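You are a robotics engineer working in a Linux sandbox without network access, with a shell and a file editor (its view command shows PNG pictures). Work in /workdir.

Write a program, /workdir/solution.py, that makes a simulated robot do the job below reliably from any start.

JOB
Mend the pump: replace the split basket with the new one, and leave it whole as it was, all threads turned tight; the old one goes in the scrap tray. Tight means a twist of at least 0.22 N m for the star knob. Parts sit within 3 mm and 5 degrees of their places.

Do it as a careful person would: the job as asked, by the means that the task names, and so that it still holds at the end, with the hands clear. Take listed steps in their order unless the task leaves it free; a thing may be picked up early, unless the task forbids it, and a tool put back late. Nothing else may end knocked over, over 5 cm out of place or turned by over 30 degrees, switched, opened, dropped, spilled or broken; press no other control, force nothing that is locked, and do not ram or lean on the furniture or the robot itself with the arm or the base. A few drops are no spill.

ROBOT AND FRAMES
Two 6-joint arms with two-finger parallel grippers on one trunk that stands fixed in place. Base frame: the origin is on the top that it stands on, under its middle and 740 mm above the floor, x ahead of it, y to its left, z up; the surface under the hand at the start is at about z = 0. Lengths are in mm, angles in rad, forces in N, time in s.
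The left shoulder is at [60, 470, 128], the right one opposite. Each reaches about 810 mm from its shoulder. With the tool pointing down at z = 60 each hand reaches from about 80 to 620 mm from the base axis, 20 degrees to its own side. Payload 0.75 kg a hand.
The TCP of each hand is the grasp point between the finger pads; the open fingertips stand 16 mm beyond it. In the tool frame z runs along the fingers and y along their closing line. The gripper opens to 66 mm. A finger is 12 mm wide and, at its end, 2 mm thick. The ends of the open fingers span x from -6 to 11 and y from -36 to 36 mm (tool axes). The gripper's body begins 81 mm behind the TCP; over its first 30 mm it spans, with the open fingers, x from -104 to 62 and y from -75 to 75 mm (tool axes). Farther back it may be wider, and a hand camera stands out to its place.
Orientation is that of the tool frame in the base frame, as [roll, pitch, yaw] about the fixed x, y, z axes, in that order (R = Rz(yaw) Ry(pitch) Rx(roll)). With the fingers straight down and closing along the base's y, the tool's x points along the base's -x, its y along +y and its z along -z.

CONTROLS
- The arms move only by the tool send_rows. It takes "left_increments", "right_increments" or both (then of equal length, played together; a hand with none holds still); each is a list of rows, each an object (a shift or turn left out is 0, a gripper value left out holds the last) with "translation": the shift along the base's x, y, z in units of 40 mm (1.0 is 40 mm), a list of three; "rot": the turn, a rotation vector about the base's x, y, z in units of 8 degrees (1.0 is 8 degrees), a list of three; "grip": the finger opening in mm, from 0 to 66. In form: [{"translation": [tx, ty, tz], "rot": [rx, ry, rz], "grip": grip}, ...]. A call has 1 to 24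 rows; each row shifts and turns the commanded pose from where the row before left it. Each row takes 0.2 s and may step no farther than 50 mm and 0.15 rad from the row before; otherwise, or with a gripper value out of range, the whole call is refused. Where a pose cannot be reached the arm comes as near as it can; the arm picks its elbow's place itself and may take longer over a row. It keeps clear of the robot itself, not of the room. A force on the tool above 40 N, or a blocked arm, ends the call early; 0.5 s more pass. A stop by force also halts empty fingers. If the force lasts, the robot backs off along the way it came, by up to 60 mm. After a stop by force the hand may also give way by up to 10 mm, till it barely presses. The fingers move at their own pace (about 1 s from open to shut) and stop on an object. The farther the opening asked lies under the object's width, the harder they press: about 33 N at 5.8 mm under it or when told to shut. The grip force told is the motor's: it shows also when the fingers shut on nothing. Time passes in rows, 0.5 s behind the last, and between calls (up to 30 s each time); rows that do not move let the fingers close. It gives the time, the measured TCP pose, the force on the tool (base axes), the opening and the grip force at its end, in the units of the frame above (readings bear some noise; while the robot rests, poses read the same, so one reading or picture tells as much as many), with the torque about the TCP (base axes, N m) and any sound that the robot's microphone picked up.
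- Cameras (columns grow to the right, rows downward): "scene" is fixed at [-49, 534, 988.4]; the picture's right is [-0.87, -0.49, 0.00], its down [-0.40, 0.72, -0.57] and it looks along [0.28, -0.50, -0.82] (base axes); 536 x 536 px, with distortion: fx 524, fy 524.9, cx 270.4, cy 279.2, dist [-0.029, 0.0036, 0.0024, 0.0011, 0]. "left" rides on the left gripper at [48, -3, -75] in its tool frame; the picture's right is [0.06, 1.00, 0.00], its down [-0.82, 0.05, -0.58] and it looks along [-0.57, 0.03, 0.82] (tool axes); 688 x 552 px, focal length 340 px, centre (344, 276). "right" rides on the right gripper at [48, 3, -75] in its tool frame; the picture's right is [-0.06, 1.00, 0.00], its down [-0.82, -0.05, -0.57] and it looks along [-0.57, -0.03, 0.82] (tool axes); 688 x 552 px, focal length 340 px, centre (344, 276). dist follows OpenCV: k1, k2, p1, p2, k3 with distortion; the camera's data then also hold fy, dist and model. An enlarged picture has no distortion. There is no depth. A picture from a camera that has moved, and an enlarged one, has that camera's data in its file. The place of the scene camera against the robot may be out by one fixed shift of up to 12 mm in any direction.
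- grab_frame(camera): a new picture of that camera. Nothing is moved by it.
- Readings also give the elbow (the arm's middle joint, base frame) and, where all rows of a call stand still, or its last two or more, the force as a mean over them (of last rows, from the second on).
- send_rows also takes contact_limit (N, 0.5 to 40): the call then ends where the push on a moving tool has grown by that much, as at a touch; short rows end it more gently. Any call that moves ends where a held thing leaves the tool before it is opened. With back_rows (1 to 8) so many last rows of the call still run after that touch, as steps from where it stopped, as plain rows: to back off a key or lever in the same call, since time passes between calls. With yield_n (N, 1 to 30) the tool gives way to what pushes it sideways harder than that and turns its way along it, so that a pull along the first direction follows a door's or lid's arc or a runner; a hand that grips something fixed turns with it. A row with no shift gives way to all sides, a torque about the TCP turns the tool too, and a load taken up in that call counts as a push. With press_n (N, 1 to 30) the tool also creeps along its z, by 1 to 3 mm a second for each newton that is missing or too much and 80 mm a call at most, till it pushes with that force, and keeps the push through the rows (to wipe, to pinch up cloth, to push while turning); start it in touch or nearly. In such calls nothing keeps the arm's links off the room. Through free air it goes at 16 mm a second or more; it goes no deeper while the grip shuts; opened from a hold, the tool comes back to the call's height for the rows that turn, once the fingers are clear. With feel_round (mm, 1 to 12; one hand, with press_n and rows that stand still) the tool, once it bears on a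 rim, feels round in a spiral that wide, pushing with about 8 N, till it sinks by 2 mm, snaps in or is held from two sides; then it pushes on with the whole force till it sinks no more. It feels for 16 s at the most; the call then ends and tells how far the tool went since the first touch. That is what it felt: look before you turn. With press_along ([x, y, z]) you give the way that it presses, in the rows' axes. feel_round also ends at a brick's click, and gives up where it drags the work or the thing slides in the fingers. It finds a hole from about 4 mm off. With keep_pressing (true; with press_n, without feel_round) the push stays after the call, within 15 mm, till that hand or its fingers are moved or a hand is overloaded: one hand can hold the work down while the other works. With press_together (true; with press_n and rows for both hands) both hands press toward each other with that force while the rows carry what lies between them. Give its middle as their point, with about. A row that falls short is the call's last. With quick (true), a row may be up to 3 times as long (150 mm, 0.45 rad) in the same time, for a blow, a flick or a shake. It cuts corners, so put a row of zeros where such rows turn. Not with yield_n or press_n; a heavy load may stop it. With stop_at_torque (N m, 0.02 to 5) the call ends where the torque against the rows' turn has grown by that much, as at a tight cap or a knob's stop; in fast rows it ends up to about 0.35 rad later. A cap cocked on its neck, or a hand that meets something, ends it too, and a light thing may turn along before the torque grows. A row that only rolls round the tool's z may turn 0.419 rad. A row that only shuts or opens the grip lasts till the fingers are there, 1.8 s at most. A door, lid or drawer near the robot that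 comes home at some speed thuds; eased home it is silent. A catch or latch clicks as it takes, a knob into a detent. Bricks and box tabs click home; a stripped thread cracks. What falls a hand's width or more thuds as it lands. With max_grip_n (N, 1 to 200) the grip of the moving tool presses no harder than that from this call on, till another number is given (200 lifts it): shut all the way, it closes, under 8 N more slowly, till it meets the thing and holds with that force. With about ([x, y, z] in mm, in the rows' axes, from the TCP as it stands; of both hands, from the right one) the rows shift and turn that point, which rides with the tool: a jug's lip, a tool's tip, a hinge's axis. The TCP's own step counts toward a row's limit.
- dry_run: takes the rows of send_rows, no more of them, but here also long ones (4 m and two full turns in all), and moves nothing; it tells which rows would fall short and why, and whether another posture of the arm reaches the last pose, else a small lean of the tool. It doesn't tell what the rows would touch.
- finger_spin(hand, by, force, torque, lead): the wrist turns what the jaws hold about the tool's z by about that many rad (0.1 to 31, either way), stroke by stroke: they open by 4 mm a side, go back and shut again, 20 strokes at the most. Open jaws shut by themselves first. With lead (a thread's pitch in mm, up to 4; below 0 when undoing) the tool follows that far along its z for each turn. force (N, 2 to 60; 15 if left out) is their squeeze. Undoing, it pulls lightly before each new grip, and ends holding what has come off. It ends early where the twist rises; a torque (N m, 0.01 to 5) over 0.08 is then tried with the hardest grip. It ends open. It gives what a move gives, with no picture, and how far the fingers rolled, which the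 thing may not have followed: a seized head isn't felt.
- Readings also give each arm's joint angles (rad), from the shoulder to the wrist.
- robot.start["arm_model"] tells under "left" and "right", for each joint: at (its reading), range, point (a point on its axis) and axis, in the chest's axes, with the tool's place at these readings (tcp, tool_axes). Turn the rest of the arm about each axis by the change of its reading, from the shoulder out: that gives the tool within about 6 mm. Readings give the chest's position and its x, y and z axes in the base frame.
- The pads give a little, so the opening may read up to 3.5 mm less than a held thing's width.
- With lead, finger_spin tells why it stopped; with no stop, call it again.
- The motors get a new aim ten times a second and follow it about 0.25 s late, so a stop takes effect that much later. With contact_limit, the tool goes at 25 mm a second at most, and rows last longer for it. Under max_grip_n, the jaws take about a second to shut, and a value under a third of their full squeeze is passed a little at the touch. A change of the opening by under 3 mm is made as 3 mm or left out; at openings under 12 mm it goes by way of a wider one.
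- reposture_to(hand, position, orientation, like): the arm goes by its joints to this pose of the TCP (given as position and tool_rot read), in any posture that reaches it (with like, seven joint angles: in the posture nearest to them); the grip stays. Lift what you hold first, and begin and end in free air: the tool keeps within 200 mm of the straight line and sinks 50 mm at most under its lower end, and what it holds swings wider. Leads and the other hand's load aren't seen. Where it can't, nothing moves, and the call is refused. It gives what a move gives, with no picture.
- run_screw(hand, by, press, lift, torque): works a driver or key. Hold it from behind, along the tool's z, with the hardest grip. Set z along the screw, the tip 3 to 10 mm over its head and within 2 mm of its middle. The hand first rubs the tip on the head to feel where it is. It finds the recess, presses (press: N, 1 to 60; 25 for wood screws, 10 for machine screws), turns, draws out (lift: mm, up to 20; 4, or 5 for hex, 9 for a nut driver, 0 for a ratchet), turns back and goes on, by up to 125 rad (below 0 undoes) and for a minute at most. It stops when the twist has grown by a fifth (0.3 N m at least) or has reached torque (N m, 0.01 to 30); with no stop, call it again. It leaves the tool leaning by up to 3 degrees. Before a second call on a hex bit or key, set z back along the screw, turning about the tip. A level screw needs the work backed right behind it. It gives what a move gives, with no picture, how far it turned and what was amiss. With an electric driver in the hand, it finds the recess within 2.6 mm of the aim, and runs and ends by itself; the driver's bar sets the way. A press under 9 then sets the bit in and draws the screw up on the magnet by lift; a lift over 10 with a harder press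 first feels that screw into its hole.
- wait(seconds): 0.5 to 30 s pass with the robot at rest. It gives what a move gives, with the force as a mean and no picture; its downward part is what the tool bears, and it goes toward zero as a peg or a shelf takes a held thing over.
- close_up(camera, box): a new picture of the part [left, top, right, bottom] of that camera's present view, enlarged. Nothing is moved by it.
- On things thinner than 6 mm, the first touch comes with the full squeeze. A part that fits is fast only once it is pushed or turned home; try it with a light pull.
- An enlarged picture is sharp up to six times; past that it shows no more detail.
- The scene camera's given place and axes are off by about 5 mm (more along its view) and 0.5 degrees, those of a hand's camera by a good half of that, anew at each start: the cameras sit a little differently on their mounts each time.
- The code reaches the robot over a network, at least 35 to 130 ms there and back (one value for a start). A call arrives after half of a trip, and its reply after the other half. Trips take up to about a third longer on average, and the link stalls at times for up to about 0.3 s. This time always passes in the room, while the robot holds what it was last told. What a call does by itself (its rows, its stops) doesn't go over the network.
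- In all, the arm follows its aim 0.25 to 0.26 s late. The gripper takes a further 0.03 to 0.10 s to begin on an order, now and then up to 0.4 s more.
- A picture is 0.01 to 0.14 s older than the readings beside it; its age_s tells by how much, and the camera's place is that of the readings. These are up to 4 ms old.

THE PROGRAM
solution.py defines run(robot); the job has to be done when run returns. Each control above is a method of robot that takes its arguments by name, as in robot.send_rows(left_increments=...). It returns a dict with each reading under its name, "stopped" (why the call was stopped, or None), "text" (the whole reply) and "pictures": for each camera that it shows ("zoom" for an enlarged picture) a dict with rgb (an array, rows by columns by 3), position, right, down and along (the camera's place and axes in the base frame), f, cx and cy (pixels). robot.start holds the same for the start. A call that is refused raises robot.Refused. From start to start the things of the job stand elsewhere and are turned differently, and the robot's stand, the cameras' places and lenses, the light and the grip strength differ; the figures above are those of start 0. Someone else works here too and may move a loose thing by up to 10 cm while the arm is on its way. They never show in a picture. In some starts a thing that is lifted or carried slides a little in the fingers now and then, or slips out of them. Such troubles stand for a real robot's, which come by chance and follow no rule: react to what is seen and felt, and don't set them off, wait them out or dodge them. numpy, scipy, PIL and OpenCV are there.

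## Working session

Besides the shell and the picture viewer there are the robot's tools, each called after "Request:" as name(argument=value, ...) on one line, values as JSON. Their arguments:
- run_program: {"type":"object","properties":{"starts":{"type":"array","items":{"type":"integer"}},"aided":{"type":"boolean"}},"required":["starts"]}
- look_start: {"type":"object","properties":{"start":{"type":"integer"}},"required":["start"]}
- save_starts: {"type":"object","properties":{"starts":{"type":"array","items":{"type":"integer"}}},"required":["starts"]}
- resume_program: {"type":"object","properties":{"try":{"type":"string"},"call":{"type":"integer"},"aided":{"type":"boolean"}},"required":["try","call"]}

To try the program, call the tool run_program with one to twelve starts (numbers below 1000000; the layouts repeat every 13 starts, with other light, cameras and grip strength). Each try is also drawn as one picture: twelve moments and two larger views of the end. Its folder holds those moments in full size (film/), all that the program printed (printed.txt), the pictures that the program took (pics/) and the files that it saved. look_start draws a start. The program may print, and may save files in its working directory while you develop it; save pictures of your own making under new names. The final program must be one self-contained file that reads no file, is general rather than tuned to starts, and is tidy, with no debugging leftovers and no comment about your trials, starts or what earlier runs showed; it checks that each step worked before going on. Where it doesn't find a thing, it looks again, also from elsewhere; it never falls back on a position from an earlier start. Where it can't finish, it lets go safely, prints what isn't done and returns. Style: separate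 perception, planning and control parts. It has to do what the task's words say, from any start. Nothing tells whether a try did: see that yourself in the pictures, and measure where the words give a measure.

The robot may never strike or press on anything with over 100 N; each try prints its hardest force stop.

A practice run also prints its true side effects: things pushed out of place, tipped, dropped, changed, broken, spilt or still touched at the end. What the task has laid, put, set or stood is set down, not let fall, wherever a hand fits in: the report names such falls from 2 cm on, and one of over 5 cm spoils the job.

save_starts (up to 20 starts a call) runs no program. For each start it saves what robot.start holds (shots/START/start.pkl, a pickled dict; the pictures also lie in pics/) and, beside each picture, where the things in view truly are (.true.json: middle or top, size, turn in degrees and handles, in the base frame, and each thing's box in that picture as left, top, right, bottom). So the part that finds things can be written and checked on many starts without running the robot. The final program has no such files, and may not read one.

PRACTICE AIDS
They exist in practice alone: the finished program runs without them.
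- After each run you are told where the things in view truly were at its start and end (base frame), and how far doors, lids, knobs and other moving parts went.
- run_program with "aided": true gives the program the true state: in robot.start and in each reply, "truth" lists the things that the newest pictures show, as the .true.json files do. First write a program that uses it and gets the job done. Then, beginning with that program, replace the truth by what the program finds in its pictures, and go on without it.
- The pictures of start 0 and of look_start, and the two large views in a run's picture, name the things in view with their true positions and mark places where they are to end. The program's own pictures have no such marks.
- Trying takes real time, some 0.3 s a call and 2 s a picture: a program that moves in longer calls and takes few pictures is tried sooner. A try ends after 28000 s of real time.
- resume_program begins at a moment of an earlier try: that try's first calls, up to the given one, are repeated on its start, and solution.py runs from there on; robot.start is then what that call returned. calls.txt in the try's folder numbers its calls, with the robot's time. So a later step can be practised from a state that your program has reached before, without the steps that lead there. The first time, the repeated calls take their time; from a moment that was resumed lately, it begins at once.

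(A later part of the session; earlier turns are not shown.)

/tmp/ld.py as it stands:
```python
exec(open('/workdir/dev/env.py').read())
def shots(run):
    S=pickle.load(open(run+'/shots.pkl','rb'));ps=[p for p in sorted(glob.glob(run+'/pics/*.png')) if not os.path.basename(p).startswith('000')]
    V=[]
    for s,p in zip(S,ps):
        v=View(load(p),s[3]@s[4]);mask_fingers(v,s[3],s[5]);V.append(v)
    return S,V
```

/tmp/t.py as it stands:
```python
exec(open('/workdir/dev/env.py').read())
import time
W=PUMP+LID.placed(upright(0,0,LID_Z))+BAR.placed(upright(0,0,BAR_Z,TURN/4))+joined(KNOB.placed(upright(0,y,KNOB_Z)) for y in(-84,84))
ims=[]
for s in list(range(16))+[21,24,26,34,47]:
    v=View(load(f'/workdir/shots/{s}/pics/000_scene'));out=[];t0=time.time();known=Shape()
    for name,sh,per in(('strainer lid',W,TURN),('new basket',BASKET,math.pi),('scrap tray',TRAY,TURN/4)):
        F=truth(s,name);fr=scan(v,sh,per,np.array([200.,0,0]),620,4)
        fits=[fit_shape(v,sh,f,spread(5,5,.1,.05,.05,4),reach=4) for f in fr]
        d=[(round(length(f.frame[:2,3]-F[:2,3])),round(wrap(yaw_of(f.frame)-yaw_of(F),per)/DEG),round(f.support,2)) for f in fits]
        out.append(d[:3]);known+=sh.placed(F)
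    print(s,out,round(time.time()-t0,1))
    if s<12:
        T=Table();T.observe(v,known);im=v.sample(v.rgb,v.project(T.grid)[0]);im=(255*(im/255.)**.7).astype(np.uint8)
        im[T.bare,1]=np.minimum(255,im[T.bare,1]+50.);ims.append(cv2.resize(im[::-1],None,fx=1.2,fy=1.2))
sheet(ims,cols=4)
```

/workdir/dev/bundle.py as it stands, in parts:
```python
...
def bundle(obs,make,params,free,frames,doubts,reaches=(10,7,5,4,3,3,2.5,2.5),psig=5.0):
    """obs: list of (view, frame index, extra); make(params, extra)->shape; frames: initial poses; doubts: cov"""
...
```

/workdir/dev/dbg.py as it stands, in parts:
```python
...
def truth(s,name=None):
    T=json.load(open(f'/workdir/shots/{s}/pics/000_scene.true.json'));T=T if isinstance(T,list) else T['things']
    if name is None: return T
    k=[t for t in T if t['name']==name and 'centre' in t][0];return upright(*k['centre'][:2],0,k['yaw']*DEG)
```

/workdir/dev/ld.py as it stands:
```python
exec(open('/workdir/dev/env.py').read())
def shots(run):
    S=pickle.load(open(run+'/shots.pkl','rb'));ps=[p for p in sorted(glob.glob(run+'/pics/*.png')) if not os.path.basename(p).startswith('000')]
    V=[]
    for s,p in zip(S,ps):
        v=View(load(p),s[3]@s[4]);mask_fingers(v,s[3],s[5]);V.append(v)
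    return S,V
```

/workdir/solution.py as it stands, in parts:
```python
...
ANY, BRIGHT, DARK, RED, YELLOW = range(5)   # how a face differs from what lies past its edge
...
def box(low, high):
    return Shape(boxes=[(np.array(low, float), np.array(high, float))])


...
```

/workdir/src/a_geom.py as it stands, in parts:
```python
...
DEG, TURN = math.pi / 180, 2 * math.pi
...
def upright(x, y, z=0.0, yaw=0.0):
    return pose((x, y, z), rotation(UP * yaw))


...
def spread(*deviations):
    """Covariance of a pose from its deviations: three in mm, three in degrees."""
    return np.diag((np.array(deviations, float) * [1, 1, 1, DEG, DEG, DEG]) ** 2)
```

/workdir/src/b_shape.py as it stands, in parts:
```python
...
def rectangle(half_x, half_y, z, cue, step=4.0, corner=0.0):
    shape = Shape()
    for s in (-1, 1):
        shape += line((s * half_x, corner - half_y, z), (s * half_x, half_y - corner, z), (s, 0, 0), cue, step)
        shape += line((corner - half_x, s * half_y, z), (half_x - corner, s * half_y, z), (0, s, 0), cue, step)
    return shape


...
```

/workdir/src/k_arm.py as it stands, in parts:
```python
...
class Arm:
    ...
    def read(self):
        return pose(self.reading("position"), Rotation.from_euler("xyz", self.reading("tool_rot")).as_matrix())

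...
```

View /tmp/a.png

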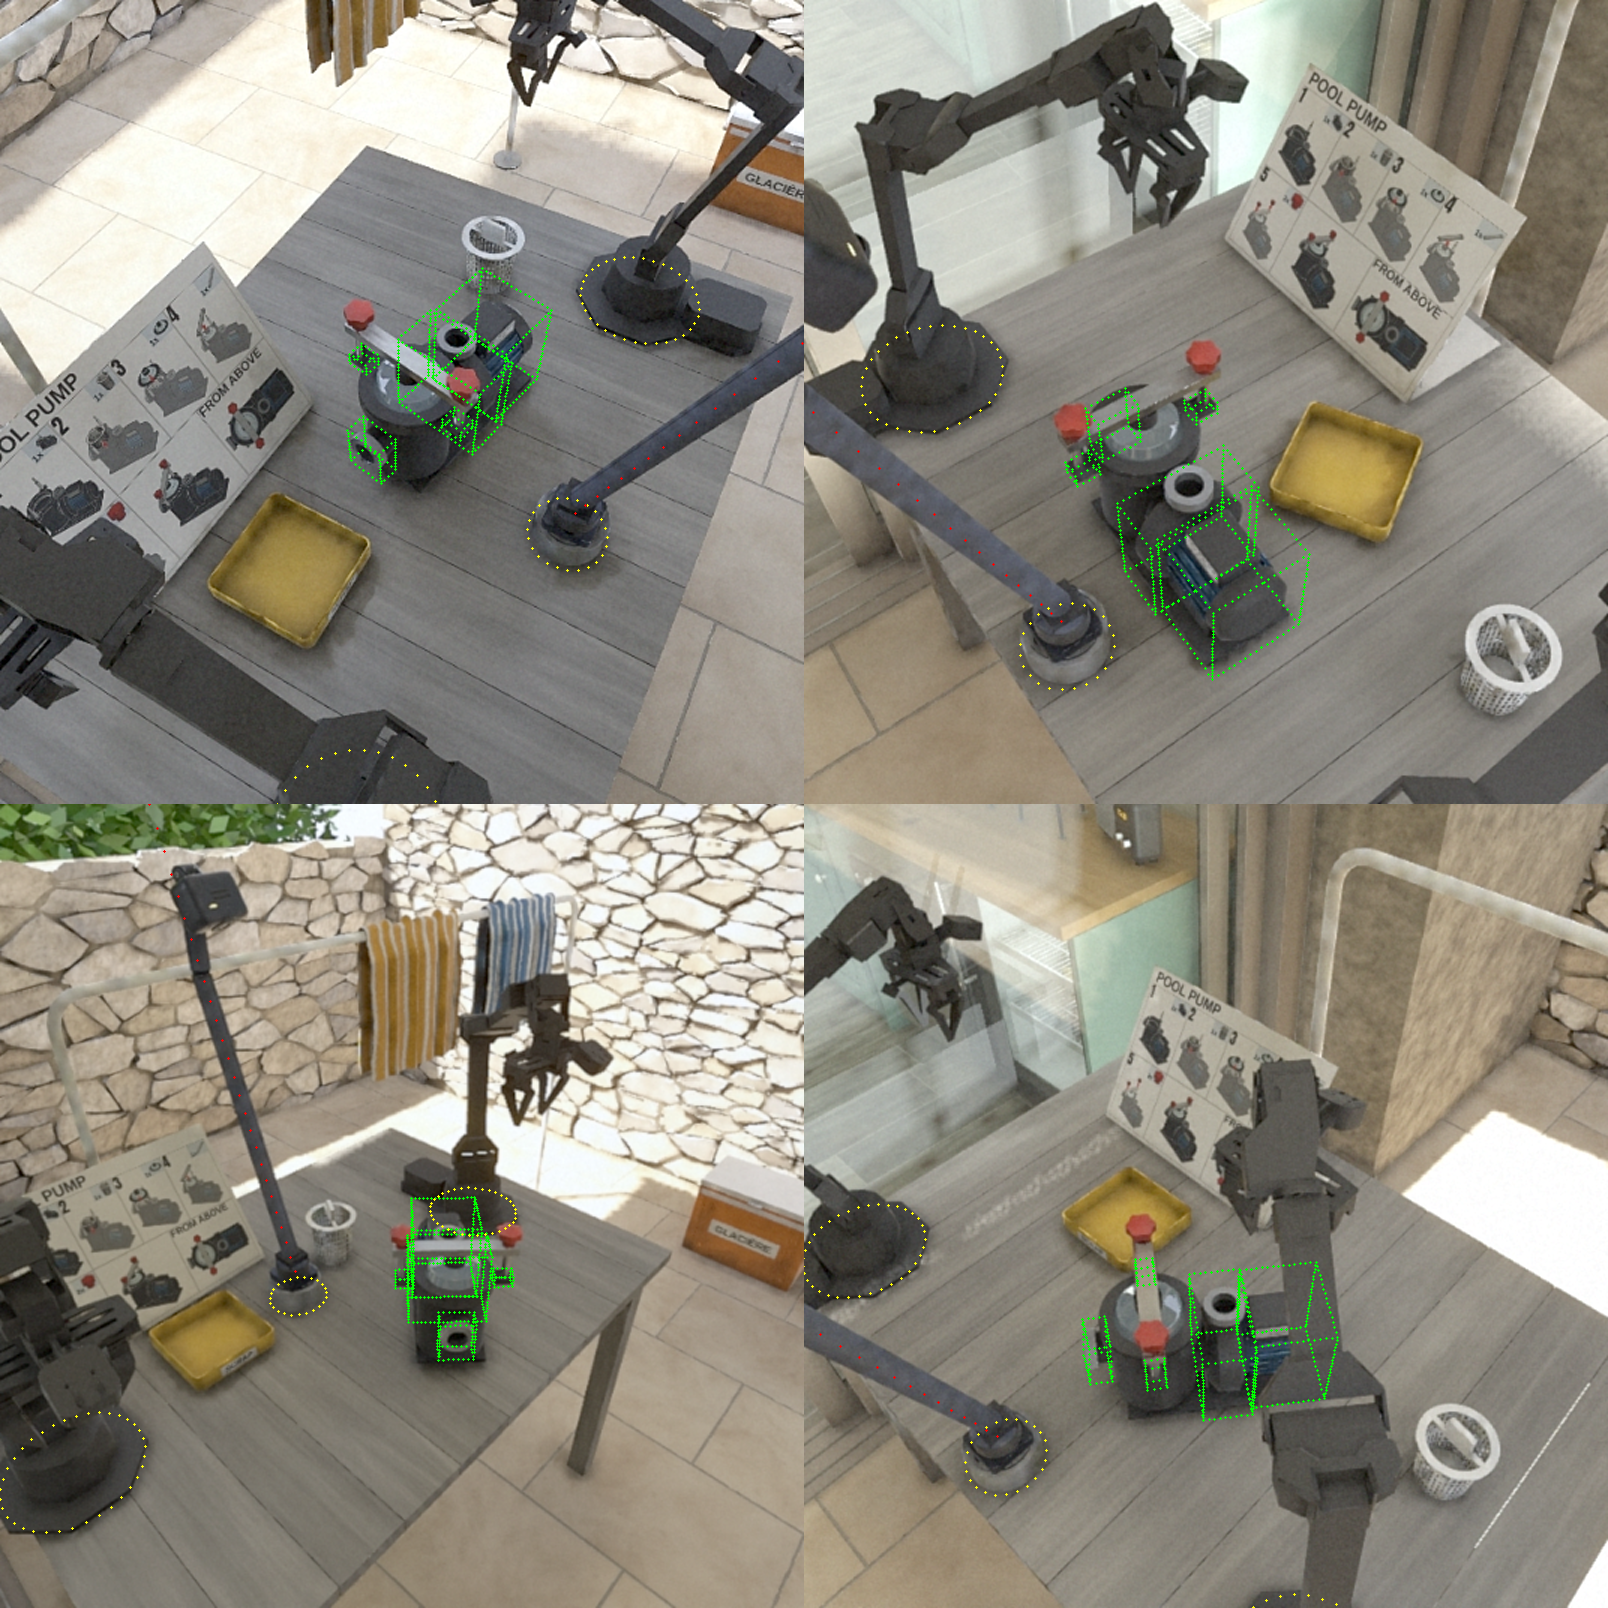

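```bash
cd /workdir; cat >> dev/dbg.py <<'EOF'
if os.path.exists('/tmp/a.png'): os.remove('/tmp/a.png')
EOF
sed -i "s/k=\[t for t in T if t\['name'\]==name and 'centre' in t\]\[0\];return upright(\*k\['centre'\]\[:2\]/k=[t for t in T if t['name']==name][0];return upright(*k.get('centre',k.get('top'))[:2]/" dev/dbg.py
python - <<'EOF'
exec(open('/workdir/dev/ld.py').read())
S,V=shots('/workdir/runs/012_start1')
def tray(p,e=None):
    return rectangle(p['a'],p['a'],35,YELLOW,7,10)+rectangle(p['b'],p['b'],1,YELLOW,7,10)+box((-p['b'],-p['b'],0),(p['b'],p['b'],35))
T=upright(420,-12,0,120*DEG);ids=[1,3,17,24,30,36,37]
P,fr,ch,st=bundle([(V[i],k,0) for k,i in enumerate(ids)],tray,dict(a=80,b=76),['a','b'],[T]*len(ids),[spread(3,3,1.5,.3,.3,.5)]*len(ids));print([(a,round(b,2)) for a,b in st])
EOF
sed -i 's/TRAY = rectangle.*/TRAY = rectangle(80, 80, TRAY_RIM, YELLOW, 7, 10) + rectangle(77, 77, 1, YELLOW, 7, 10) + box((-77, -77, 0), (77, 77, 35))/' src/c_parts.py; python /tmp/t.py
```

```text
a=79.90(0.23) b=74.50(0.26)
[(39, np.float64(0.95)), (79, np.float64(0.96)), (89, np.float64(0.78)), (89, np.float64(0.84)), (52, np.float64(0.94)), (58, np.float64(0.88)), (58, np.float64(0.53))]
0 [[(7, 0, 0.79), (7, -179, 0.69), (124, -81, 0.39)], [(8, -1, 0.99), (8, -60, 0.89), (7, 60, 0.86)], [(8, 0, 0.82), (14, 2, 0.4), (30, 4, 0.28)]] 4.5
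1 [[(3, -1, 0.73), (4, 179, 0.61), (130, 81, 0.39)], [(7, 0, 1.0), (7, -57, 0.86), (7, 60, 0.84)], [(8, -1, 0.71), (8, -1, 0.55), (10, 0, 0.74)]] 6.9
2 [[(10, 0, 0.67), (11, 179, 0.59), (119, 82, 0.34)], [(8, -1, 0.44), (387, 71, 0.4), (403, 35, 0.43)], [(11, 1, 0.76), (16, 0, 0.78), (28, 1, 0.63)]] 6.6
3 [[(15, 1, 0.77), (15, -178, 0.68), (132, -80, 0.37)], [(18, 0, 0.99), (18, 63, 0.79), (18, -59, 0.85)], [(17, 1, 0.86), (38, 0, 0.57), (19, 0, 0.48)]] 3.0
4 [[(5, 0, 0.76), (5, 179, 0.67), (133, 82, 0.45)], [(5, 0, 0.97), (6, 61, 0.83), (5, -59, 0.86)], [(10, 1, 0.54), (27, 2, 0.24), (20, -23, 0.33)]] 4.4
5 [[(9, 1, 0.77), (9, -179, 0.67), (138, 82, 0.37)], [(11, -1, 0.98), (11, 59, 0.73), (10, -60, 0.84)], [(16, 0, 0.88), (2, 0, 0.57), (13, 0, 0.55)]] 4.6
6 [[(15, 1, 0.77), (15, -179, 0.67), (136, 82, 0.4)], [(18, 3, 0.96), (18, 75, 0.79), (690, -55, 0.46)], [(14, 0, 0.69), (23, -1, 0.54), (21, -2, 0.39)]] 4.2
7 [[(8, 0, 0.76), (8, 180, 0.65), (134, 82, 0.5)], [(5, 0, 0.99), (5, -63, 0.86), (27, 12, 0.43)], [(14, 2, 0.65), (15, 0, 0.54), (19, 4, 0.45)]] 3.8
8 [[(1, 0, 0.76), (1, -179, 0.67), (126, -81, 0.39)], [(5, 1, 0.98), (5, -60, 0.84), (5, 59, 0.81)], [(2, 1, 0.7), (19, 2, 0.34), (20, 0, 0.28)]] 4.2
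9 [[(28, 0, 0.76), (28, -180, 0.65), (156, -82, 0.49)], [(33, -2, 0.97), (33, 84, 0.81), (265, -46, 0.34)], [(29, -1, 0.62), (49, 0, 0.3), (70, 1, 0.33)]] 3.0
10 [[(7, -1, 0.81), (7, 179, 0.67), (123, 81, 0.52)], [(8, -1, 0.97), (8, -63, 0.79), (8, 56, 0.81)], [(6, -1, 0.68), (14, -1, 0.51), (21, -1, 0.37)]] 4.1
11 [[(20, 1, 0.73), (20, -179, 0.62), (136, -80, 0.36)], [(21, -2, 0.96), (21, -67, 0.75), (290, -69, 0.45)], [(21, -1, 0.68), (36, 0, 0.65), (22, 1, 0.64)]] 2.5
12 [[(21, -1, 0.79), (21, 180, 0.68), (146, -82, 0.42)], [(22, -2, 0.95), (22, 59, 0.77), (22, -63, 0.85)], [(23, 0, 0.58), (30, 4, 0.42), (46, -12, 0.3)]] 3.1
13 [[(17, 0, 0.8), (16, 180, 0.71), (141, 81, 0.42)], [(21, -1, 0.91), (21, -76, 0.83), (541, 80, 0.48)], [(15, -1, 0.46), (38, -1, 0.39), (19, -2, 0.3)]] 4.7
14 [[(2, 0, 0.79), (2, 180, 0.66), (126, 81, 0.42)], [(1, -1, 0.94), (1, 70, 0.82), (417, 62, 0.37)], [(40, 9, 0.42), (45, 8, 0.37), (6, -1, 0.41)]] 2.7
15 [[(12, 0, 0.81), (12, -180, 0.69), (126, 83, 0.35)], [(12, 0, 0.99), (12, -58, 0.82), (12, 61, 0.81)], [(13, -1, 0.73), (10, -1, 0.77), (24, 0, 0.77)]] 5.6
21 [[(6, 0, 0.75), (6, -180, 0.68), (27, 1, 0.47)], [(8, -1, 0.88), (7, 60, 0.81), (8, -57, 0.81)], [(9, 0, 0.84), (5, -1, 0.67), (25, 0, 0.46)]] 4.3
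24 [[(6, 0, 0.75), (6, -180, 0.67), (124, 82, 0.45)], [(12, -4, 0.96), (11, 61, 0.85), (11, -64, 0.78)], [(12, -1, 0.75), (8, 0, 0.39), (29, -4, 0.25)]] 2.2
26 [[(12, 0, 0.81), (12, -180, 0.71), (119, 81, 0.44)], [(18, 0, 0.93), (18, -60, 0.81), (18, 55, 0.82)], [(12, 0, 0.46), (51, 1, 0.38), (21, 0, 0.3)]] 4.5
34 [[(7, 1, 0.72), (7, -179, 0.65), (137, 85, 0.35)], [(3, 13, 0.63), (3, -42, 0.53), (3, 79, 0.5)], [(8, -4, 0.55), (55, -1, 0.34), (12, 1, 0.3)]] 4.4
47 [[(12, -1, 0.69), (12, 179, 0.58), (145, 86, 0.37)], [(11, 8, 0.57), (11, 79, 0.54), (469, 44, 0.38)], [(9, -4, 0.57), (21, -5, 0.46), (79, -8, 0.35)]] 4.2
```

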